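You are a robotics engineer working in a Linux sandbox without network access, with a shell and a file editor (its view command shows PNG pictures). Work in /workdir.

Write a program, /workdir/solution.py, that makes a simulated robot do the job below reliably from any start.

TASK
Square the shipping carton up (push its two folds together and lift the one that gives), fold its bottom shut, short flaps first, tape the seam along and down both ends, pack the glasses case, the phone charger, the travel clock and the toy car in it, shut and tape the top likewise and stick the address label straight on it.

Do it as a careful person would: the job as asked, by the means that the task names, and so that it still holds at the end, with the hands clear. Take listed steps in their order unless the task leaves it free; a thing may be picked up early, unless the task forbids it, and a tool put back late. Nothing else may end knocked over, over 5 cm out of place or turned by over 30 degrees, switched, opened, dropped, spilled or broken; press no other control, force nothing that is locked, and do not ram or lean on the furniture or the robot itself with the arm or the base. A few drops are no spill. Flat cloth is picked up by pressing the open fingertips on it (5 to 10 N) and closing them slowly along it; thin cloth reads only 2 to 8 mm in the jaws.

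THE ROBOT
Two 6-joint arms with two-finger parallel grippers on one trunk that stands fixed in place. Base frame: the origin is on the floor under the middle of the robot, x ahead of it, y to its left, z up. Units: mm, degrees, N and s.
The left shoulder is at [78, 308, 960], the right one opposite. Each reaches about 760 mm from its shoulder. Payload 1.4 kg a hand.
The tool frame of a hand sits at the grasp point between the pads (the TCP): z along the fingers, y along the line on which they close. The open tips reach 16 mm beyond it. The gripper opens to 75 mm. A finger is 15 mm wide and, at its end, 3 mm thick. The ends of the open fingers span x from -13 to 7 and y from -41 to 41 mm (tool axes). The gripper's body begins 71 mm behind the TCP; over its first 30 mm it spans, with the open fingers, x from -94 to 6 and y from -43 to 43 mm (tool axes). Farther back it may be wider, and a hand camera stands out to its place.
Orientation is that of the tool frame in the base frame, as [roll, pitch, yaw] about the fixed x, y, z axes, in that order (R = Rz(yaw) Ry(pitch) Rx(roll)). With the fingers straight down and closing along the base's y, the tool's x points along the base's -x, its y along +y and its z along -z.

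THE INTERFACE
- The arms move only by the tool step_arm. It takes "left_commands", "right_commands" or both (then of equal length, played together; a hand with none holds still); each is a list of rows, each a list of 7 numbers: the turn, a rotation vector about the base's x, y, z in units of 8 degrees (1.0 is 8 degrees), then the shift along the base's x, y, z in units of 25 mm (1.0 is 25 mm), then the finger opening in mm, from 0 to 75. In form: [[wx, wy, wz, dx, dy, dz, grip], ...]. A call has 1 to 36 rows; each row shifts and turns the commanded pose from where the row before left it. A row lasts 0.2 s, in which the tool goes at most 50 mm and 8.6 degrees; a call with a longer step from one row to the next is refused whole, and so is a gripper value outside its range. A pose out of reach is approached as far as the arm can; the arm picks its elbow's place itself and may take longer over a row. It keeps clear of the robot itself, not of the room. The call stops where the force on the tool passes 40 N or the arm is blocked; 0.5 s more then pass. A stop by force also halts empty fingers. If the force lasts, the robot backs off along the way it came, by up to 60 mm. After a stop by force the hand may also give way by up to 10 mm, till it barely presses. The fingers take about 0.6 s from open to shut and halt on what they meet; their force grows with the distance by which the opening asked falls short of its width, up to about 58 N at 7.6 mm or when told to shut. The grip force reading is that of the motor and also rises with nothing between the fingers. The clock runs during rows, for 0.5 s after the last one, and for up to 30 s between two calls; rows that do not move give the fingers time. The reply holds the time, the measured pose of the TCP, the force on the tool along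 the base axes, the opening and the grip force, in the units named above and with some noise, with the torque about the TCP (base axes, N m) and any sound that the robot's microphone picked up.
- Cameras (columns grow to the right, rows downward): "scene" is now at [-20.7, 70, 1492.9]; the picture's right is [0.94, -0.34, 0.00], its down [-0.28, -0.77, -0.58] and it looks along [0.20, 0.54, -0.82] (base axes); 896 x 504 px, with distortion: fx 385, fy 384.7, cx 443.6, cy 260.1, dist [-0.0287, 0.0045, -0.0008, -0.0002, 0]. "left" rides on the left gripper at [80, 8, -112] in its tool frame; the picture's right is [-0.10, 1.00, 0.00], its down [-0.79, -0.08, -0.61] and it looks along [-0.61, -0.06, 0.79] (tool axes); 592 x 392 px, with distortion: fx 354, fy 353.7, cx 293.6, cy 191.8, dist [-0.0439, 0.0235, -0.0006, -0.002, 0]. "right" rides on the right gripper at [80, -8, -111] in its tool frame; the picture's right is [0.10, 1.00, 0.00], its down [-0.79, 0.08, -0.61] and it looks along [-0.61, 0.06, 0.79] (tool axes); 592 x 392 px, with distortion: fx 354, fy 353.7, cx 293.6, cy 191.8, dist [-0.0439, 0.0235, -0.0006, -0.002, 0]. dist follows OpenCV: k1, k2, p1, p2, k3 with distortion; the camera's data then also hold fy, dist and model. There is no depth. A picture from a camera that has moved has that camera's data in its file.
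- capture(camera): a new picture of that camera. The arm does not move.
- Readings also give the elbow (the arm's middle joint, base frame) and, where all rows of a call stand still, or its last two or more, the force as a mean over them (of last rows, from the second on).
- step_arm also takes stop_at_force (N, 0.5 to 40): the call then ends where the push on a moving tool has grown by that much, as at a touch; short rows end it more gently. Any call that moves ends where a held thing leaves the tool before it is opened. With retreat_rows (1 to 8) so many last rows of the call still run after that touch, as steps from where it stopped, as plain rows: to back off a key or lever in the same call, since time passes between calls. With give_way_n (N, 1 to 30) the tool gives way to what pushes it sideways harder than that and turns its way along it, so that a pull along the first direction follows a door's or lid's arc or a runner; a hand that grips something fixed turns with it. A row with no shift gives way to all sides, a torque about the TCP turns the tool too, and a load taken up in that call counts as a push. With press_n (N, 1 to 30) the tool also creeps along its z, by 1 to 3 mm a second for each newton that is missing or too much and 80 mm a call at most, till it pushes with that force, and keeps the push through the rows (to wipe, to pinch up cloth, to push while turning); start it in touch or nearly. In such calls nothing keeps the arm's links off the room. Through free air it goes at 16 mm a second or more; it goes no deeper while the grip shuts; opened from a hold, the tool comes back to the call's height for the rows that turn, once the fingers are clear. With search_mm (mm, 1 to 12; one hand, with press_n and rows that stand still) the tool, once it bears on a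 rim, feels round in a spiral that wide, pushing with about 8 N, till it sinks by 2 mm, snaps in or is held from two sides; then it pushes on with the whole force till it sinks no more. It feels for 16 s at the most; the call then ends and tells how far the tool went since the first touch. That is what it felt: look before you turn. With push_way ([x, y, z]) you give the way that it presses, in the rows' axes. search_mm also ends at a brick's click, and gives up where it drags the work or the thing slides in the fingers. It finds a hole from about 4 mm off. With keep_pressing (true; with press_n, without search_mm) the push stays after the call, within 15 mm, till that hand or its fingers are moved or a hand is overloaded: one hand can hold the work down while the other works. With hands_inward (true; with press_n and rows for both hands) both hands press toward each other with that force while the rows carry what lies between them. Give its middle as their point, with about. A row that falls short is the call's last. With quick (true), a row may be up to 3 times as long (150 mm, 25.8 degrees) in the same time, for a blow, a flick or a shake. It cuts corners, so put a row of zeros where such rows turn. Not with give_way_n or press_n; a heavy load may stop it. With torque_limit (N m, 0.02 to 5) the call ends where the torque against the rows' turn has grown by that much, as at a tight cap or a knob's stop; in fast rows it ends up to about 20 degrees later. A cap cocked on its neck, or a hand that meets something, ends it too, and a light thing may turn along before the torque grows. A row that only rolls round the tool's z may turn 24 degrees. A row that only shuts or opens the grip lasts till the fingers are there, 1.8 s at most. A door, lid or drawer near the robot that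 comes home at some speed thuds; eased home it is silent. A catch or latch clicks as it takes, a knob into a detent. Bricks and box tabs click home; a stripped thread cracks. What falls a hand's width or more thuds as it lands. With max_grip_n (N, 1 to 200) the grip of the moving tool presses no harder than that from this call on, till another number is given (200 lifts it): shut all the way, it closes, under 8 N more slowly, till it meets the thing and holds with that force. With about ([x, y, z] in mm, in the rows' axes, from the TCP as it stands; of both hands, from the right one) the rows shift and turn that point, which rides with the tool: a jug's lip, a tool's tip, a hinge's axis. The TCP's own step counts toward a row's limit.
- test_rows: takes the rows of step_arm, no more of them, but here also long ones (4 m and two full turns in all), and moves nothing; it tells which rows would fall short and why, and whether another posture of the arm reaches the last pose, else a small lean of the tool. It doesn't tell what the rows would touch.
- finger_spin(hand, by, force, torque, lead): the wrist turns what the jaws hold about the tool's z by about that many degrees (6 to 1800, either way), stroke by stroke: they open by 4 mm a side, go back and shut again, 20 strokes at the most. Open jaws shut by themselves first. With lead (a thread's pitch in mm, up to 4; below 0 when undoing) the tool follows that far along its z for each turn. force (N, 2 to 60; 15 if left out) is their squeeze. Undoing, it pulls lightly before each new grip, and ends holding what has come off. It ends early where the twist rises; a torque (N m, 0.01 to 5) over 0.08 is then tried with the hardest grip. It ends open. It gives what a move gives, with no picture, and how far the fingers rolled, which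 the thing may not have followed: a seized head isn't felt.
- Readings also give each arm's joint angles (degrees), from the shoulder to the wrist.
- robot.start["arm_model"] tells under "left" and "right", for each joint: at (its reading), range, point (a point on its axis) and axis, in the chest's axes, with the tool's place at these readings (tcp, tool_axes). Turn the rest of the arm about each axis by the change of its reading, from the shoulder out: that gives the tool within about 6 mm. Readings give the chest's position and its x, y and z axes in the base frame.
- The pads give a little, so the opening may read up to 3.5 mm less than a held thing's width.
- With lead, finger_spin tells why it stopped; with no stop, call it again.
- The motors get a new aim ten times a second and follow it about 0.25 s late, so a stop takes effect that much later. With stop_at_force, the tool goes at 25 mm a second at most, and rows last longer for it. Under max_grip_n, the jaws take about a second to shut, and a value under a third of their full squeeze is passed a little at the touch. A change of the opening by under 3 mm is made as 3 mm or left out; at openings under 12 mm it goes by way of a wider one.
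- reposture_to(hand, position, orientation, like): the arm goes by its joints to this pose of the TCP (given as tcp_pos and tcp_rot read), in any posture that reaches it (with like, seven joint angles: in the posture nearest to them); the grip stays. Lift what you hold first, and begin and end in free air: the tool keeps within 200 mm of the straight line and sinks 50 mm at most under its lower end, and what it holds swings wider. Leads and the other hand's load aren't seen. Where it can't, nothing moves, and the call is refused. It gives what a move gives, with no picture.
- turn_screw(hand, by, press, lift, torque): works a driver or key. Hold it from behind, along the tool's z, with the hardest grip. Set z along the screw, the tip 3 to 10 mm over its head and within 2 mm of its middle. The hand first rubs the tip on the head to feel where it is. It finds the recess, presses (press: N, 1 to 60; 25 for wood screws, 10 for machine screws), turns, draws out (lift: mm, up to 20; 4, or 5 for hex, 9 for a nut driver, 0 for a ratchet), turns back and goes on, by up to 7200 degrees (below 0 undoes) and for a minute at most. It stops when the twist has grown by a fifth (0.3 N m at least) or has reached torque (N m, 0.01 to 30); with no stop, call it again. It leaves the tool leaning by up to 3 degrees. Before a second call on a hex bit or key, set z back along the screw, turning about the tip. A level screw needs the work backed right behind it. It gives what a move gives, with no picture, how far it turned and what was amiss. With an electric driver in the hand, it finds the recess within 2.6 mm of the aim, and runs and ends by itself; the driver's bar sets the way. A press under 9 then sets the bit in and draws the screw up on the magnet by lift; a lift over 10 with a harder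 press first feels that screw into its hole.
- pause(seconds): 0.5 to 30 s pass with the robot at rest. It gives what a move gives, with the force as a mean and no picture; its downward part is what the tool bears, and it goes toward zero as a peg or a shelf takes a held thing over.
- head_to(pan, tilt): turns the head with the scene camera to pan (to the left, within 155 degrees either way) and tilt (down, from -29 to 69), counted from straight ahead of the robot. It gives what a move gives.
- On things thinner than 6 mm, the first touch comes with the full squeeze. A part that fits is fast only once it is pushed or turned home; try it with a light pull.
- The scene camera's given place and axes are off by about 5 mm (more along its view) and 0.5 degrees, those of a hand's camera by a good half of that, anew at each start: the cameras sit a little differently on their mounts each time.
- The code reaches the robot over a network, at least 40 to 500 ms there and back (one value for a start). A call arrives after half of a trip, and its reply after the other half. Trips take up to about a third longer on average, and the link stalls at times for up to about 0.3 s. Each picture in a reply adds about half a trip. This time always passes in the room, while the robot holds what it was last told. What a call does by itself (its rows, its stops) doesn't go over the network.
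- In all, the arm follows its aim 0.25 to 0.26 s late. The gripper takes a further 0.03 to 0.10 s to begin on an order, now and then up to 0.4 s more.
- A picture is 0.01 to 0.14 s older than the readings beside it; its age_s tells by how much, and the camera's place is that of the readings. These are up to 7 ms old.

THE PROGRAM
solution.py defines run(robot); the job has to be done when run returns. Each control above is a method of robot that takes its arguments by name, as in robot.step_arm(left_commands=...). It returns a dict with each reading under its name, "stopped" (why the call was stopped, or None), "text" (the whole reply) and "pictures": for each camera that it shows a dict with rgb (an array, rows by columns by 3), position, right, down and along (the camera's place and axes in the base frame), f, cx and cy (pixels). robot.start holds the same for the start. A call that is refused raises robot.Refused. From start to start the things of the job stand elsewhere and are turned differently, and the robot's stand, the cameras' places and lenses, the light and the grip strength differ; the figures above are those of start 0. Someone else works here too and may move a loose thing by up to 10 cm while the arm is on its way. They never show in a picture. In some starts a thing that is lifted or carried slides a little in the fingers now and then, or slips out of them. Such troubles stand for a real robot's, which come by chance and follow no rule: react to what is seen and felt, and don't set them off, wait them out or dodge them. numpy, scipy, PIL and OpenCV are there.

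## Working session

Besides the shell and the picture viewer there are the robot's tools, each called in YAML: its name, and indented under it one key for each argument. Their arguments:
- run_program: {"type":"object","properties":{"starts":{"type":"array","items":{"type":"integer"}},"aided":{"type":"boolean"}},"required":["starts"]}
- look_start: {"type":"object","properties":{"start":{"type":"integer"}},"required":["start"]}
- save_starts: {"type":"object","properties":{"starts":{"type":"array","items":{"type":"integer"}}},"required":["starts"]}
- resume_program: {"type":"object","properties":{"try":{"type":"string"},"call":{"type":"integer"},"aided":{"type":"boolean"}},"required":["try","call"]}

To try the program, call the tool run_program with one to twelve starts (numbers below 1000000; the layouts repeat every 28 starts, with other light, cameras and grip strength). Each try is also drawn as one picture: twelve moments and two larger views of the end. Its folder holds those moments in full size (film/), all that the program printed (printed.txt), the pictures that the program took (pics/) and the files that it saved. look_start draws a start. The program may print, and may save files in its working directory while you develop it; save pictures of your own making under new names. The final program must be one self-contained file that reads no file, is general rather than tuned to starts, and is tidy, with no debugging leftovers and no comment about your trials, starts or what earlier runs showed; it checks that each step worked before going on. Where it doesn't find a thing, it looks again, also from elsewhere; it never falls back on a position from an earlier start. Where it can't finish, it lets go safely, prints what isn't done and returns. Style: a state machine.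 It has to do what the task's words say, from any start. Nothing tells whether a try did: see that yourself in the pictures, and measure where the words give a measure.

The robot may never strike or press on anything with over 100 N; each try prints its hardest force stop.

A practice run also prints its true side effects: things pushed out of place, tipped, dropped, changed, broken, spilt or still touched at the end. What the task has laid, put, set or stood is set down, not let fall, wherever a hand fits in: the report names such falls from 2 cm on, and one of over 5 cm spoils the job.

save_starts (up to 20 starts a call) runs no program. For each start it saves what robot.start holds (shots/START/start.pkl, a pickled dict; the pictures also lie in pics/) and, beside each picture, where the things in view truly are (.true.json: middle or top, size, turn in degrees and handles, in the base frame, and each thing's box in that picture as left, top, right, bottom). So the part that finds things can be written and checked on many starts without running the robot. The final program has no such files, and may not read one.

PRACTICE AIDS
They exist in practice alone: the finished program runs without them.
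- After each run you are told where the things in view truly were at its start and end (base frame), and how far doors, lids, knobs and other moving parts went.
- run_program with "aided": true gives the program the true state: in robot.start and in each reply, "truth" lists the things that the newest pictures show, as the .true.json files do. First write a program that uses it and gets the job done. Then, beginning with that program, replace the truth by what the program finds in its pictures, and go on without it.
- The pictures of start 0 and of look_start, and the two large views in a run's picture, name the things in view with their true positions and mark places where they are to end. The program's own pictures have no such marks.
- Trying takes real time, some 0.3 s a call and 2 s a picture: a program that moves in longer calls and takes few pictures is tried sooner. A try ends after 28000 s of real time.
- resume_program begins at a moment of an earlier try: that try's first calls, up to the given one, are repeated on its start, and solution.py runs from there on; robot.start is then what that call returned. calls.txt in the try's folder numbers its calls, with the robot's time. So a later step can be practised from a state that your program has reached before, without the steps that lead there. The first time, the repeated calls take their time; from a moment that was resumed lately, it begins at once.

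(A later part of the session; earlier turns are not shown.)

```bash
cd /workdir && ls -la . src dev runs | head -220
```

```text
.:
total 92
drwxr-xr-x  8 agent agent  4096 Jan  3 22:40 .
drwxr-xr-x 22 root  root   4096 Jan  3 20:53 ..
drwxr-xr-x  3 agent agent  4096 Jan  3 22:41 dev
drwxr-xr-x  2 agent agent  4096 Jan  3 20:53 pics
drwxr-xr-x 60 agent agent  4096 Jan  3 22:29 runs
drwxr-xr-x 30 agent agent  4096 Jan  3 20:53 shots
-rw-r--r--  1 agent agent 48287 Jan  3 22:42 solution.py
drwxr-xr-x  2 agent agent  4096 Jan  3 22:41 src
drwxr-xr-x  3 agent agent  4096 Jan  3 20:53 start0

dev:
total 196
drwxr-xr-x 3 agent agent 4096 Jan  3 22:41 .
drwxr-xr-x 8 agent agent 4096 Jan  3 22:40 ..
drwxr-xr-x 2 agent agent 4096 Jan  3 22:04 __pycache__
-rw-r--r-- 1 agent agent 1695 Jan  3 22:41 all.py
-rw-r--r-- 1 agent agent  746 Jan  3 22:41 build.py
-rw-r--r-- 1 agent agent 1370 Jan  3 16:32 cam.py
-rw-r--r-- 1 agent agent  700 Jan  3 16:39 crop.py
-rw-r--r-- 1 agent agent 1130 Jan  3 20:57 e18.py
-rw-r--r-- 1 agent agent 1820 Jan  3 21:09 e22.py
-rw-r--r-- 1 agent agent 1041 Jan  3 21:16 e23.py
-rw-r--r-- 1 agent agent 1084 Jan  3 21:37 e31.py
-rw-r--r-- 1 agent agent 1115 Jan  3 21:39 e33.py
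-rw-r--r-- 1 agent agent 1059 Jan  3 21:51 e36.py
-rw-r--r-- 1 agent agent 1855 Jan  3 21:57 e39.py
-rw-r--r-- 1 agent agent 1410 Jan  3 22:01 e40.py
-rw-r--r-- 1 agent agent  990 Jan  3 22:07 e42.py
-rw-r--r-- 1 agent agent 2306 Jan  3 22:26 e48.py
-rw-r--r-- 1 agent agent 1243 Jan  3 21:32 gunlib.py
-rw-r--r-- 1 agent agent 3710 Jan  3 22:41 hooks.py
-rw-r--r-- 1 agent agent  876 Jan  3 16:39 k1.py
-rw-r--r-- 1 agent agent 1654 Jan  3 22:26 k10.py
-rw-r--r-- 1 agent agent 1001 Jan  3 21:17 k2.py
-rw-r--r-- 1 agent agent  560 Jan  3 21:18 k3.py
-rw-r--r-- 1 agent agent  454 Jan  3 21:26 k4.py
-rw-r--r-- 1 agent agent  785 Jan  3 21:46 k5.py
-rw-r--r-- 1 agent agent 1798 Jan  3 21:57 k6.py
-rw-r--r-- 1 agent agent 1408 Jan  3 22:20 k7.py
-rw-r--r-- 1 agent agent 1505 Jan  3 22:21 k8.py
-rw-r--r-- 1 agent agent 1600 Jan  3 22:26 k9.py
-rw-r--r-- 1 agent agent 3710 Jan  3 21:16 kin.py
-rw-r--r-- 1 agent agent   32 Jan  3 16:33 last.sh
-rwxr-xr-x 1 agent agent  149 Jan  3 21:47 lg.sh
-rw-r--r-- 1 agent agent 1719 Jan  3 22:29 mock.py
-rw-r--r-- 1 agent agent  672 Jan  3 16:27 mont.py
-rw-r--r-- 1 agent agent 7137 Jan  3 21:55 motion.py
-rw-r--r-- 1 agent agent  935 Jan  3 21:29 plane.py
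-rw-r--r-- 1 agent agent 1777 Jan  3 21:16 shape.py
-rw-r--r-- 1 agent agent 4010 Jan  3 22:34 surv.py
-rw-r--r-- 1 agent agent 2510 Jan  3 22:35 surv2.py
-rw-r--r-- 1 agent agent 2911 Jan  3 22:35 surv3.py
-rw-r--r-- 1 agent agent 1033 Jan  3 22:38 surv4.py
-rw-r--r-- 1 agent agent  728 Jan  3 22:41 t1.py
-rw-r--r-- 1 agent agent  983 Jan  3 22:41 t2.py
-rw-r--r-- 1 agent agent 1118 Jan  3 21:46 vk.py
-rw-r--r-- 1 agent agent  351 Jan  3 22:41 x_data.py
-rw-r--r-- 1 agent agent 6998 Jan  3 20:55 xlib.py
-rw-r--r-- 1 agent agent 2776 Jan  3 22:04 ylib.py

runs:
total 240
drwxr-xr-x 60 agent agent 4096 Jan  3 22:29 .
drwxr-xr-x  8 agent agent 4096 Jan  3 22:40 ..
drwxr-xr-x  2 agent agent 4096 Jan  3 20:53 003_start10
drwxr-xr-x  2 agent agent 4096 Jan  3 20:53 004_start10
drwxr-xr-x  2 agent agent 4096 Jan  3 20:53 005_start10
drwxr-xr-x  2 agent agent 4096 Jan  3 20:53 006_start0
drwxr-xr-x  2 agent agent 4096 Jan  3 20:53 006_start13
drwxr-xr-x  2 agent agent 4096 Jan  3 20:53 006_start15
drwxr-xr-x  2 agent agent 4096 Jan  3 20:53 006_start22
drwxr-xr-x  2 agent agent 4096 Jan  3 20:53 007_start21
drwxr-xr-x  2 agent agent 4096 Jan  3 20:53 008_start10
drwxr-xr-x  2 agent agent 4096 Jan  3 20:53 009_start27
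drwxr-xr-x  2 agent agent 4096 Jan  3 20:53 010_start27
drwxr-xr-x  3 agent agent 4096 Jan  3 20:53 011_start27
drwxr-xr-x  2 agent agent 4096 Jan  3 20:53 012_start27
drwxr-xr-x  2 agent agent 4096 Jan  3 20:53 013_start27
drwxr-xr-x  2 agent agent 4096 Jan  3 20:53 014_start27
drwxr-xr-x  2 agent agent 4096 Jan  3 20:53 015_start27
drwxr-xr-x  2 agent agent 4096 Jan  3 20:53 016_start27
drwxr-xr-x  2 agent agent 4096 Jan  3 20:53 017_start10
drwxr-xr-x  2 agent agent 4096 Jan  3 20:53 017_start27
drwxr-xr-x  4 agent agent 4096 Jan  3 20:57 018_start27
drwxr-xr-x  4 agent agent 4096 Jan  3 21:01 019_start27
drwxr-xr-x  4 agent agent 4096 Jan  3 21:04 020_start27
drwxr-xr-x  4 agent agent 4096 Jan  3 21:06 021_start27
drwxr-xr-x  4 agent agent 4096 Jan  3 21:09 022_start27
drwxr-xr-x  4 agent agent 4096 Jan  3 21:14 023_start27
drwxr-xr-x  3 agent agent 4096 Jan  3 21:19 024_start27
drwxr-xr-x  4 agent agent 4096 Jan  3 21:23 025_start27
drwxr-xr-x  3 agent agent 4096 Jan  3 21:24 026_start27
drwxr-xr-x  4 agent agent 4096 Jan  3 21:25 027_start27
drwxr-xr-x  4 agent agent 4096 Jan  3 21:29 028_start27
drwxr-xr-x  4 agent agent 4096 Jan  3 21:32 029_start27
drwxr-xr-x  4 agent agent 4096 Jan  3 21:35 030_start27
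drwxr-xr-x  4 agent agent 4096 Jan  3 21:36 031_start27
drwxr-xr-x  3 agent agent 4096 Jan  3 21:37 032_start27
drwxr-xr-x  4 agent agent 4096 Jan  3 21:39 033_start27
drwxr-xr-x  4 agent agent 4096 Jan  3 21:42 034_start27
drwxr-xr-x  4 agent agent 4096 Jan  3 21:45 035_start27
drwxr-xr-x  4 agent agent 4096 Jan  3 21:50 036_start27
drwxr-xr-x  4 agent agent 4096 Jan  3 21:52 037_start27
drwxr-xr-x  4 agent agent 4096 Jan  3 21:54 038_start27
drwxr-xr-x  4 agent agent 4096 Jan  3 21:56 039_start27
drwxr-xr-x  4 agent agent 4096 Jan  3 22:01 040_start27
drwxr-xr-x  4 agent agent 4096 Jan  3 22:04 041_start27
drwxr-xr-x  4 agent agent 4096 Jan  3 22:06 042_start27
drwxr-xr-x  4 agent agent 4096 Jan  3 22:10 043_start27
drwxr-xr-x  4 agent agent 4096 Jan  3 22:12 044_start27
drwxr-xr-x  4 agent agent 4096 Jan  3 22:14 045_start27
drwxr-xr-x  4 agent agent 4096 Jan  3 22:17 046_start27
drwxr-xr-x  4 agent agent 4096 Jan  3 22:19 047_start27
drwxr-xr-x  4 agent agent 4096 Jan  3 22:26 048_start27
drwxr-xr-x  4 agent agent 4096 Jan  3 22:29 049_start10
drwxr-xr-x  4 agent agent 4096 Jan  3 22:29 049_start27
drwxr-xr-x  4 agent agent 4096 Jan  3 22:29 049_start3
drwxr-xr-x  4 agent agent 4096 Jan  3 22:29 049_start8
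drwxr-xr-x  4 agent agent 4096 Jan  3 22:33 050_start10
drwxr-xr-x  4 agent agent 4096 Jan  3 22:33 050_start27
drwxr-xr-x  4 agent agent 4096 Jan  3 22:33 050_start3
drwxr-xr-x  4 agent agent 4096 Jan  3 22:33 050_start8

src:
total 64
drwxr-xr-x 2 agent agent  4096 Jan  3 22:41 .
drwxr-xr-x 8 agent agent  4096 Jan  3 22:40 ..
-rw-r--r-- 1 agent agent  5092 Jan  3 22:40 a_maths.py
-rw-r--r-- 1 agent agent 15928 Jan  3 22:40 b_arms.py
-rw-r--r-- 1 agent agent 12412 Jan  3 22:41 c_sight.py
-rw-r--r-- 1 agent agent  7756 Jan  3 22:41 d_things.py
-rw-r--r-- 1 agent agent  2868 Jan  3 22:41 e_job.py
-rw-r--r-- 1 agent agent   105 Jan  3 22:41 z_run.py
```

```bash
cd /workdir && cat src/a_maths.py src/b_arms.py
```

```text
"""Erect, tape, pack, close and label a shipping carton with two soft arms.

The file has five parts: geometry, the arms, sight, the things of the job, and the
state machine that does the job. Units are mm, degrees and N, in the base frame.
"""
import copy
import itertools
import math
from dataclasses import dataclass, field, replace

import cv2
import numpy as np
from scipy.spatial.transform import Rotation

HANDS = ('left', 'right')
SIDE = {'left': 1.0, 'right': -1.0}
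OTHER = {'left': 'right', 'right': 'left'}
X, Y, Z = np.eye(3)
NONE = np.zeros(3)
TABLE_TOP = 740.0


class Setback(Exception):
    """A step did not work out; it may be tried again."""


# ---------------------------------------------------------------- geometry

def vec(*values):
    return np.array(values, float)


def norm(v):
    return np.linalg.norm(v, axis=-1)


def unit(v):
    return v / norm(v)[..., None]


def dot(a, b):
    return (a * b).sum(axis=-1)


def cross(a, b):
    return a[..., [1, 2, 0]] * b[..., [2, 0, 1]] - a[..., [2, 0, 1]] * b[..., [1, 2, 0]]


def sin(angle):
    return np.sin(np.radians(angle))


def cos(angle):
    return np.cos(np.radians(angle))


def atan2(y, x):
    return np.degrees(np.arctan2(y, x))


def wrap(angle, period=360.0):
    return (angle + period / 2) % period - period / 2


def heading(angle):
    return vec(cos(angle), sin(angle), 0)


def bearing(v):
    return atan2(v[1], v[0])


def from_rotvec(w):
    return cv2.Rodrigues(np.radians(w))[0]


def rotvec(R):
    return np.degrees(Rotation.from_matrix(R).as_rotvec())


def rot(axis, angle):
    return from_rotvec(unit(axis) * angle)


def axes(z, x):
    """The frame whose z is given and whose x comes nearest to the given one."""
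    z = unit(z)
    x = unit(x - z * dot(x, z))
    return np.array([x, cross(z, x), z]).T


class Blocks:
    """Cuboids, each given by its middle, its axes and half of its sizes."""

    def __init__(self, *blocks):
        self.centre = np.array([block[0] for block in blocks], float).reshape(-1, 3)
        self.R = np.array([block[1] for block in blocks], float).reshape(-1, 3, 3)
        self.half = np.array([block[2] for block in blocks], float).reshape(-1, 3)

    def __iter__(self):
        return zip(self.centre, self.R, self.half)

    def __add__(self, other):
        return Blocks(*self, *other)

    def placed(self, origin, R):
        blocks = copy.copy(self)
        blocks.centre, blocks.R = origin + self.centre @ R.T, R @ self.R
        return blocks

    def local(self, points):
        flat = points @ self.R.transpose(1, 0, 2).reshape(3, -1)
        return flat.reshape(points.shape[:-1] + (-1, 3)) - np.einsum('bi,bij->bj', self.centre, self.R)

    def world(self, index, points):
        return self.centre[index] + np.einsum('nij,nj->ni', self.R[index], points)

    def gaps(self, balls):
        """How far each ball (x, y, z, radius) is from the nearest block."""
        beyond = np.maximum(abs(self.local(balls[..., :3])) - self.half, 0)
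        return np.sqrt(np.einsum('...i,...i', beyond, beyond).min(axis=-1, initial=1e6)) - balls[..., 3]

    def depths(self, origin, rays):
        """How far each ray goes till it meets a block."""
        start = self.local(origin)
        speed = self.local(origin + rays) - start + 1e-9
        near = ((-np.sign(speed) * self.half - start) / speed).max(axis=-1)
        far = ((np.sign(speed) * self.half - start) / speed).min(axis=-1)
        return np.where((near < far) & (near > 0), near, 1e5).min(axis=-1, initial=1e5)

    def edge_points(self, spacing):
        """Points along all edges: the block of each, and its place and direction in that block's axes."""
        index, points, along = [], [], []
        for b, half in enumerate(self.half):
            for axis, signs in itertools.product(range(3), itertools.product((-1, 1), repeat=2)):
                count = round(2 * half[axis] / spacing)
                for k in range(count):
                    points.append(half * (signs[:axis] + ((2 * k + 1) / count - 1,) + signs[axis:]))
                index += [b] * count
                along += [axis] * count
        return np.array(index), np.array(points), np.eye(3)[along]

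    def balls(self, spacing=30.0):
        """Tiny balls along the edges, to test these blocks against others."""
        points = self.world(*self.edge_points(spacing)[:2])
        return np.c_[points, np.zeros(len(points))]


def upright(centre, size, yaw=0.0):
    return centre, rot(Z, yaw), vec(*size) / 2


def carried(balls, p, R):
    """Balls given in a tool's axes, with the tool at one pose or many."""
    centres = p[..., None, :] + balls[:, :3] @ np.swapaxes(R, -1, -2)
    return np.concatenate([centres, np.broadcast_to(balls[:, 3:], centres.shape[:-1] + (1,))], axis=-1)


def gaps_between(a, b):
    """For each ball of a, its distance from the nearest of b."""
    p, q = a[..., :3], b[..., :3]
    square = dot(p, p)[..., :, None] + dot(q, q)[..., None, :] - 2 * p @ np.swapaxes(q, -1, -2)
    return (np.sqrt(abs(square)) - b[..., None, :, 3]).min(axis=-1) - a[..., 3]
# ---------------------------------------------------------------- the arms

UPPER, FORE, FORE_SKEW, WRIST, HAND, CRANK, HUB = 264.0, 252.2, 13.76, 73.9, 166.5, 44.0, 20.0
Q_LOW = vec(-148, -88, 19, -88, 2, -118)
Q_HIGH = vec(173, 118, 175, 88, 178, 118)
STIFFNESS = vec(80, 80, 80, 10, 10, 10)          # N m per radian
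SLACK = vec(0.2, 0.7, 0.45, 0.3, 0.4, 0.33)      # friction holds each joint back by so much
LASH = vec(0.17, 0.05, 0, 0.03, 0.05, 0)         # each link trails its motor by so much
TIP = vec(0, 0, 16)
PARKED = vec(-5, -30, 112, 80, 90, 0)
PARKED_INWARD = vec(60, -30, 112, 80, 90, 0)

FINGER_BALLS = np.array([(2, 2, 11, 5), (-1, 3, 2, 7), (-4, 5, -10, 10), (-7, 7, -28, 13), (-28, 7, -30, 13),
                         (-10, 10, -54, 16), (-45, 10, -48, 16), (-80, 10, -58, 17)], float)
HAND_BALLS = np.array([(x, y, -88, 19) for x in (-12, -44, -76) for y in (-26, 0, 26)]
                      + [(-44, 0, -125, 32), (-44, 0, -170, 36), (80, 0, -112, 20), (45, 0, -118, 11),
                         (18, 0, -122, 11)], float)
TRUNK = Blocks(upright((35, 0, 875), (250, 820, 40)), upright((-10, 0, 1200), (90, 90, 640)))


class Chain:
    """An arm's kinematics, with the faults of its joints' zeros and of its footing."""

    def __init__(self, hand, faults=(0,) * 11):
        faults = np.array(faults, float)
        self.side = SIDE[hand]
        self.zero = faults[:6]
        self.foot = vec(60, 300 * self.side, 960) + faults[6:9]
        self.tilt = from_rotvec(vec(*faults[9:], 0))

    def joints(self, p, R):
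        """The joint angles for tool poses; out of reach, the elbow's angle runs on below its range."""
        z, x = R[..., 2] @ self.tilt, R[..., 0] @ self.tilt
        c = (p - self.foot) @ self.tilt - HAND * z - CRANK * x
        radial = unit(c * (1, 1, 0))
        aside = np.degrees(np.arcsin(np.clip(dot(z, cross(Z, radial)), -1, 1)))
        pitch = atan2(dot(z, radial), z[..., 2]) % 360
        under = cos(pitch)[..., None] * radial - sin(pitch)[..., None] * Z
        roll = atan2(dot(cross(under, x), z), dot(under, x))
        out, up = dot(c, radial) - HUB - WRIST * sin(pitch), c[..., 2] - WRIST * cos(pitch)
        span = np.hypot(out, up)
        bend = np.degrees(np.arccos(np.clip((span ** 2 - UPPER ** 2 - FORE ** 2) / (2 * UPPER * FORE), -1, 1)))
        shoulder = atan2(out, up) - atan2(FORE * sin(bend), UPPER + FORE * cos(bend))
        elbow = bend + FORE_SKEW
        return np.stack([-self.side * atan2(c[..., 1], c[..., 0]), shoulder,
                         elbow - np.maximum(0, span - UPPER - FORE), pitch - shoulder - elbow,
                         90 + self.side * aside, -self.side * roll], axis=-1) - self.zero

    def links(self, q):
        """Shoulder, elbow, wrist and the wrist's centre, the way its motor stands out, and the tool's pose."""
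        swing, shoulder, elbow, wrist, aside, roll = np.moveaxis(q + self.zero, -1, 0)[..., None]
        ahead, left, up = self.tilt.T
        radial = cos(swing) * ahead - self.side * sin(swing) * left
        across = cross(up, radial)
        pitch, aside, roll = shoulder + elbow + wrist, self.side * (aside - 90), -self.side * roll
        points = [self.foot + HUB * radial]
        for length, angle in ((UPPER, shoulder), (FORE, shoulder + elbow - FORE_SKEW), (WRIST, pitch)):
            points.append(points[-1] + length * (sin(angle) * radial + cos(angle) * up))
        under = cos(pitch) * radial - sin(pitch) * up
        z = cos(aside) * (sin(pitch) * radial + cos(pitch) * up) + sin(aside) * across
        x = cos(roll) * under + sin(roll) * cross(z, under)
        return (*points, -under, points[-1] + HAND * z + CRANK * x, np.stack([x, cross(z, x), z], axis=-1))

    def pose(self, q):
        return self.links(q)[-2:]

    def jacobian(self, q):
        """Shift (mm) and turn (rad) of the tool for a radian of each joint."""
        p, R = self.pose(q + np.vstack([np.zeros(6), np.degrees(np.eye(6) * 1e-4)]))
        turn = R[1:] @ R[0].T
        return np.c_[p[1:] - p[0], turn[:, 2, 1], turn[:, 0, 2], turn[:, 1, 0]].T / 1e-4

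    def balls(self, q, grip):
        """The arm as balls (x, y, z, radius), from the fingertips back."""
        shoulder, elbow, wrist, centre, out, p, R = self.links(q)
        finger = FINGER_BALLS + vec(0, grip / 2, 0, 0)
        fingers = np.stack([finger, finger * (1, -1, 1, 1)], axis=1).reshape(-1, 4)
        rest = [(centre + 65 * out, 36), (wrist + 45 * out + 0.27 * (centre - wrist), 30)]
        rest += [(wrist + (elbow - wrist) * s, 42) for s in (0, 0.25, 0.5, 0.75, 1)]
        rest += [(elbow + (shoulder - elbow) * s, 42) for s in (0.25, 0.5)]
        rest = np.stack([np.insert(point, 3, radius, axis=-1) for point, radius in rest], axis=-2)
        return np.concatenate([carried(np.vstack([fingers, HAND_BALLS]), p, R), rest], axis=-2)


@dataclass
class Aim:
    """Where a point of the tool is to be, and with what force it is to push there."""
    point: np.ndarray
    R: np.ndarray
    at: np.ndarray = field(default_factory=NONE.copy)
    push: np.ndarray = field(default_factory=NONE.copy)
    grip: float = None

    @property
    def tcp(self):
        return self.point - self.R @ self.at

    @property
    def wrench(self):
        return np.r_[self.push, cross(self.R @ self.at, self.push)]

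    def by(self, shift=NONE, **changes):
        return replace(self, point=self.point + shift, **changes)


@dataclass
class Load:
    """What a hand carries, in the tool's axes."""
    weight: float = 0.0
    centre: np.ndarray = field(default_factory=NONE.copy)
    balls: np.ndarray = field(default_factory=lambda: np.zeros((0, 4)))


class Arm:
    """One arm's state, and the rows that bring its soft joints to an aim."""

    def __init__(self, hand, reply):
        self.hand = hand
        self.nominal = self.chain = Chain(hand)
        self.lag = np.zeros(6)
        self.load = Load()
        self.read(reply)
        self.grip = min(75, round(self.width))
        self.forget()

    def read(self, reply):
        R = Rotation.from_euler('xyz', reply[self.hand + '_tcp_rot'], degrees=True).as_matrix()
        self.reading = (vec(*reply[self.hand + '_tcp_pos']), R)
        self.q = self.nominal.joints(*self.reading) - self.lag
        self.force = vec(*reply[self.hand + '_force'])
        self.width = reply[self.hand + '_width']

    def here(self, at=NONE):
        p, R = self.chain.pose(self.q)
        return Aim(p + R @ at, R, at)

    def joints(self, aim):
        return self.chain.joints(aim.tcp, aim.R)

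    def posture(self, q):
        return Aim(*self.chain.pose(q))

    def balls(self, q, grip=None):
        balls = self.chain.balls(q, self.width if grip is None else grip)
        if len(self.load.balls):
            balls = np.concatenate([balls, carried(self.load.balls, *self.chain.pose(q))], axis=-2)
        return balls

    def forget(self):
        """After a stop the robot commands the pose that the tool has got to."""
        self.aim = self.here()
        self.way = np.zeros(6)
        self.bias = np.zeros(6)
        self.command = self.nominal.pose(self.q + self.lag + self.give(self.q, self.aim.R, np.zeros(6)))

    def give(self, q, R, wrench):
        """How far the joints yield to the load in the hand and to a push."""
        lift = Z * self.load.weight
        wrench = wrench + np.r_[lift, cross(R @ self.load.centre, lift)]
        if not wrench.any():
            return np.zeros(6)
        return np.degrees(self.chain.jacobian(q).T @ wrench / 1000 / STIFFNESS)

    def rows_needed(self, aim, step, turn):
        return max(norm(aim.tcp - self.aim.tcp) / step, norm(rotvec(aim.R @ self.aim.R.T)) / turn,
                   norm(aim.push - self.aim.push) / 2.5, 1)

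    def rows_to(self, aim, count):
        old, old_grip, rows = self.aim, self.grip, []
        begin, swing = old.tcp + old.R @ aim.at, rotvec(aim.R @ old.R.T)
        last = self.joints(old)
        for s in np.arange(1, count + 1) / count:
            R = from_rotvec(swing * s) @ old.R
            q = self.chain.joints(begin + (aim.point - begin) * s - R @ aim.at, R)
            self.way = np.clip(self.way + (q - last) / 0.15, -1, 1)
            self.lag = np.clip(self.lag + q - last, -LASH, LASH)
            if aim.grip is not None:
                self.grip = old_grip + (aim.grip - old_grip) * s
            wrench = old.wrench + (aim.wrench - old.wrench) * s
            wanted = q + self.lag + self.bias + SLACK * self.way + self.give(q, R, wrench)
            rows.append(self.row_to(*self.nominal.pose(np.clip(wanted, Q_LOW, Q_HIGH))))
            last = q
        self.aim = replace(aim, grip=None)
        return rows

    def row_to(self, p, R):
        shift, swing = p - self.command[0], rotvec(R @ self.command[1].T)
        share = min(1.0, 49 / max(norm(shift), 1e-9), 8.5 / max(norm(swing), 1e-9))
        self.command = (self.command[0] + shift * share, from_rotvec(swing * share) @ self.command[1])
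        return [float(value) for value in (*swing * share / 8, *shift * share / 25, np.clip(self.grip, 0, 75))]

    def correct(self):
        """Shift the command by what the joints have missed, and by their slack where they must turn back."""
        miss = self.joints(self.aim) - self.q
        way = np.sign(miss) * (abs(miss) > 0.06)
        self.bias = np.clip(self.bias + miss * abs(way), -2.0, 2.0)
        self.way = np.where(way * self.way < 0, 0.5 * way, self.way)

    def miss(self):
        return self.here(self.aim.at).point - self.aim.point

    def is_there(self, tolerance):
        return max(norm(self.miss()), norm(rotvec(self.aim.R @ self.here().R.T))) < tolerance


def joint_room(q):
    """By how much the joint nearest to its end stays clear of it."""
    return np.minimum(q - Q_LOW, Q_HIGH - q).min(axis=-1)


def joint_line(a, b, step):
    return np.linspace(a, b, max(2, math.ceil(abs(b - a).max() / step) + 1))


def find_route(start, goal, is_free):
    """Postures between which straight moves of the joints are free; two trees grow till they meet."""
    if is_free(start, goal):
        return [start, goal]
    rng = np.random.default_rng(0)
    trees = [[[start]], [[goal]]]
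    for k in range(500):
        grown, other = trees[k % 2], trees[1 - k % 2]
        target = rng.dirichlet((0.6, 0.6, 0.6)) @ [start, goal, PARKED] + rng.normal(0, 5 + k / 15, 6)
        target = np.clip(target, Q_LOW + 3, Q_HIGH - 3)
        branch = min(grown, key=lambda path: norm(path[-1] - target))
        target = branch[-1] + (target - branch[-1]) * min(1, rng.uniform(8, 50) / norm(target - branch[-1]))
        if not is_free(branch[-1], target):
            continue
        grown.append(branch + [target])
        partner = min(other, key=lambda path: norm(path[-1] - target))
        if is_free(target, partner[-1]):
            path = (grown[-1] + partner[::-1])[::1 if k % 2 == 0 else -1]
            route, reached = [start], 0
            while reached < len(path) - 1:
                reached = next((j for j in range(len(path) - 1, reached + 1, -1)
                                if is_free(path[reached], path[j])), reached + 1)
                route.append(path[reached])
            return route
    raise Setback('the arm has no free way')


class Body:
    """Both arms."""

    def __init__(self, robot):
        self.robot = robot
        self.arms = {hand: Arm(hand, robot.start) for hand in HANDS}
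        self.left, self.right = self.arms.values()
        self.heard = ''

    def take(self, reply):
        for arm in self.arms.values():
            arm.read(reply)
        self.heard += ' '.join(line for line in reply['text'].split('\n') if 'heard' in line)
        return reply

    def move(self, left=None, right=None, step=30.0, turn=6.0, rest=0, **options):
        """Lead the hands through their aims, in time with each other; tell why the robot stopped, if it did."""
        paths = {self.arms[hand]: [path] if isinstance(path, Aim) else list(path)
                 for hand, path in zip(HANDS, (left, right)) if path}
        rows = {arm: [] for arm in paths}
        for k in range(max(map(len, paths.values()))):
            aims = {arm: path[min(k, len(path) - 1)] for arm, path in paths.items()}
            count = math.ceil(max(arm.rows_needed(aim, step, turn) for arm, aim in aims.items()))
            for arm, aim in aims.items():
                rows[arm] += arm.rows_to(aim, count)
        for arm in rows:
            rows[arm] += [arm.row_to(*arm.command)] * rest
        stopped = None
        for k in range(0, len(rows[arm]), 36):
            part = {arm.hand + '_commands': rows[arm][k:k + 36] for arm in rows}
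            reply = self.take(self.robot.step_arm(**part, **options))
            stopped = reply['stopped'] or ('out of reach' if 'out of reach' in reply['text'] else None)
            if stopped:
                break
        if stopped or 'stop_at_force' in options:
            for arm in self.arms.values():
                arm.forget()
        return stopped

    def go(self, **move):
        """A move that must not be stopped."""
        stopped = self.move(**move)
        if stopped:
            raise Setback(f'the arm was stopped ({stopped})')

    def settle(self, *hands, tolerance=1.2):
        """Bring hands that are in free air exactly to their aims."""
        for _ in range(4):
            astray = [self.arms[hand] for hand in hands if not self.arms[hand].is_there(tolerance)]
            if not astray:
                return
            for arm in astray:
                arm.correct()
            self.go(**{arm.hand: arm.aim for arm in astray})

    def reach(self, tolerance=1.2, step=30.0, **paths):
        self.go(step=step, **paths)
        self.settle(*paths, tolerance=tolerance)

    def set_grip(self, force=200, **openings):
        for hand, opening in openings.items():
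            self.arms[hand].grip = opening
        self.move(rest=2, max_grip_n=force, **{hand: self.arms[hand].aim for hand in openings})

    def clearance(self, obstacles, **postures):
        """For each ball of the arms at these postures, its distance from the obstacles and from the other arm."""
        balls = {hand: arm.balls(postures.get(hand, arm.q)) for hand, arm in self.arms.items()}
        return np.concatenate([np.minimum(obstacles.gaps(balls[hand]), gaps_between(balls[hand], balls[OTHER[hand]]))
                               for hand in postures], axis=-1)

    def travel(self, obstacles, **goals):
        """Take hands to their goals through free air: together if the straight way is free, else one by one."""
        starts = {hand: self.arms[hand].joints(self.arms[hand].aim) for hand in goals}
        ends = {hand: self.arms[hand].joints(goal) for hand, goal in goals.items()}
        start, end = (np.concatenate(list(postures.values())) for postures in (starts, ends))
        at_start, at_end = self.clearance(obstacles, **starts), self.clearance(obstacles, **ends)

        def is_free(a, b):
            line = joint_line(a, b, 2.0)
            wanted = np.minimum(at_start + 0.7 * norm(line - start)[:, None], at_end + 0.7 * norm(line - end)[:, None])
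            found = self.clearance(obstacles, **dict(zip(goals, np.hsplit(line, len(goals)))))
            return bool((found > np.minimum(wanted - 3, 22)).all())

        if len(goals) > 1 and not is_free(start, end):
            for hand in sorted(goals, key=lambda hand: -self.clearance(Blocks(), **{hand: ends[hand]}).min()):
                self.travel(obstacles, **{hand: goals[hand]})
            return
        route = find_route(start, end, is_free)
        line = np.vstack([joint_line(a, b, 3.5)[1:] for a, b in zip(route, route[1:])])
        self.go(step=48, turn=8, **{hand: [self.arms[hand].posture(q) for q in part[:-1]] + [goals[hand].by(grip=None)]
                                    for hand, part in zip(goals, np.hsplit(line, len(goals)))})
```

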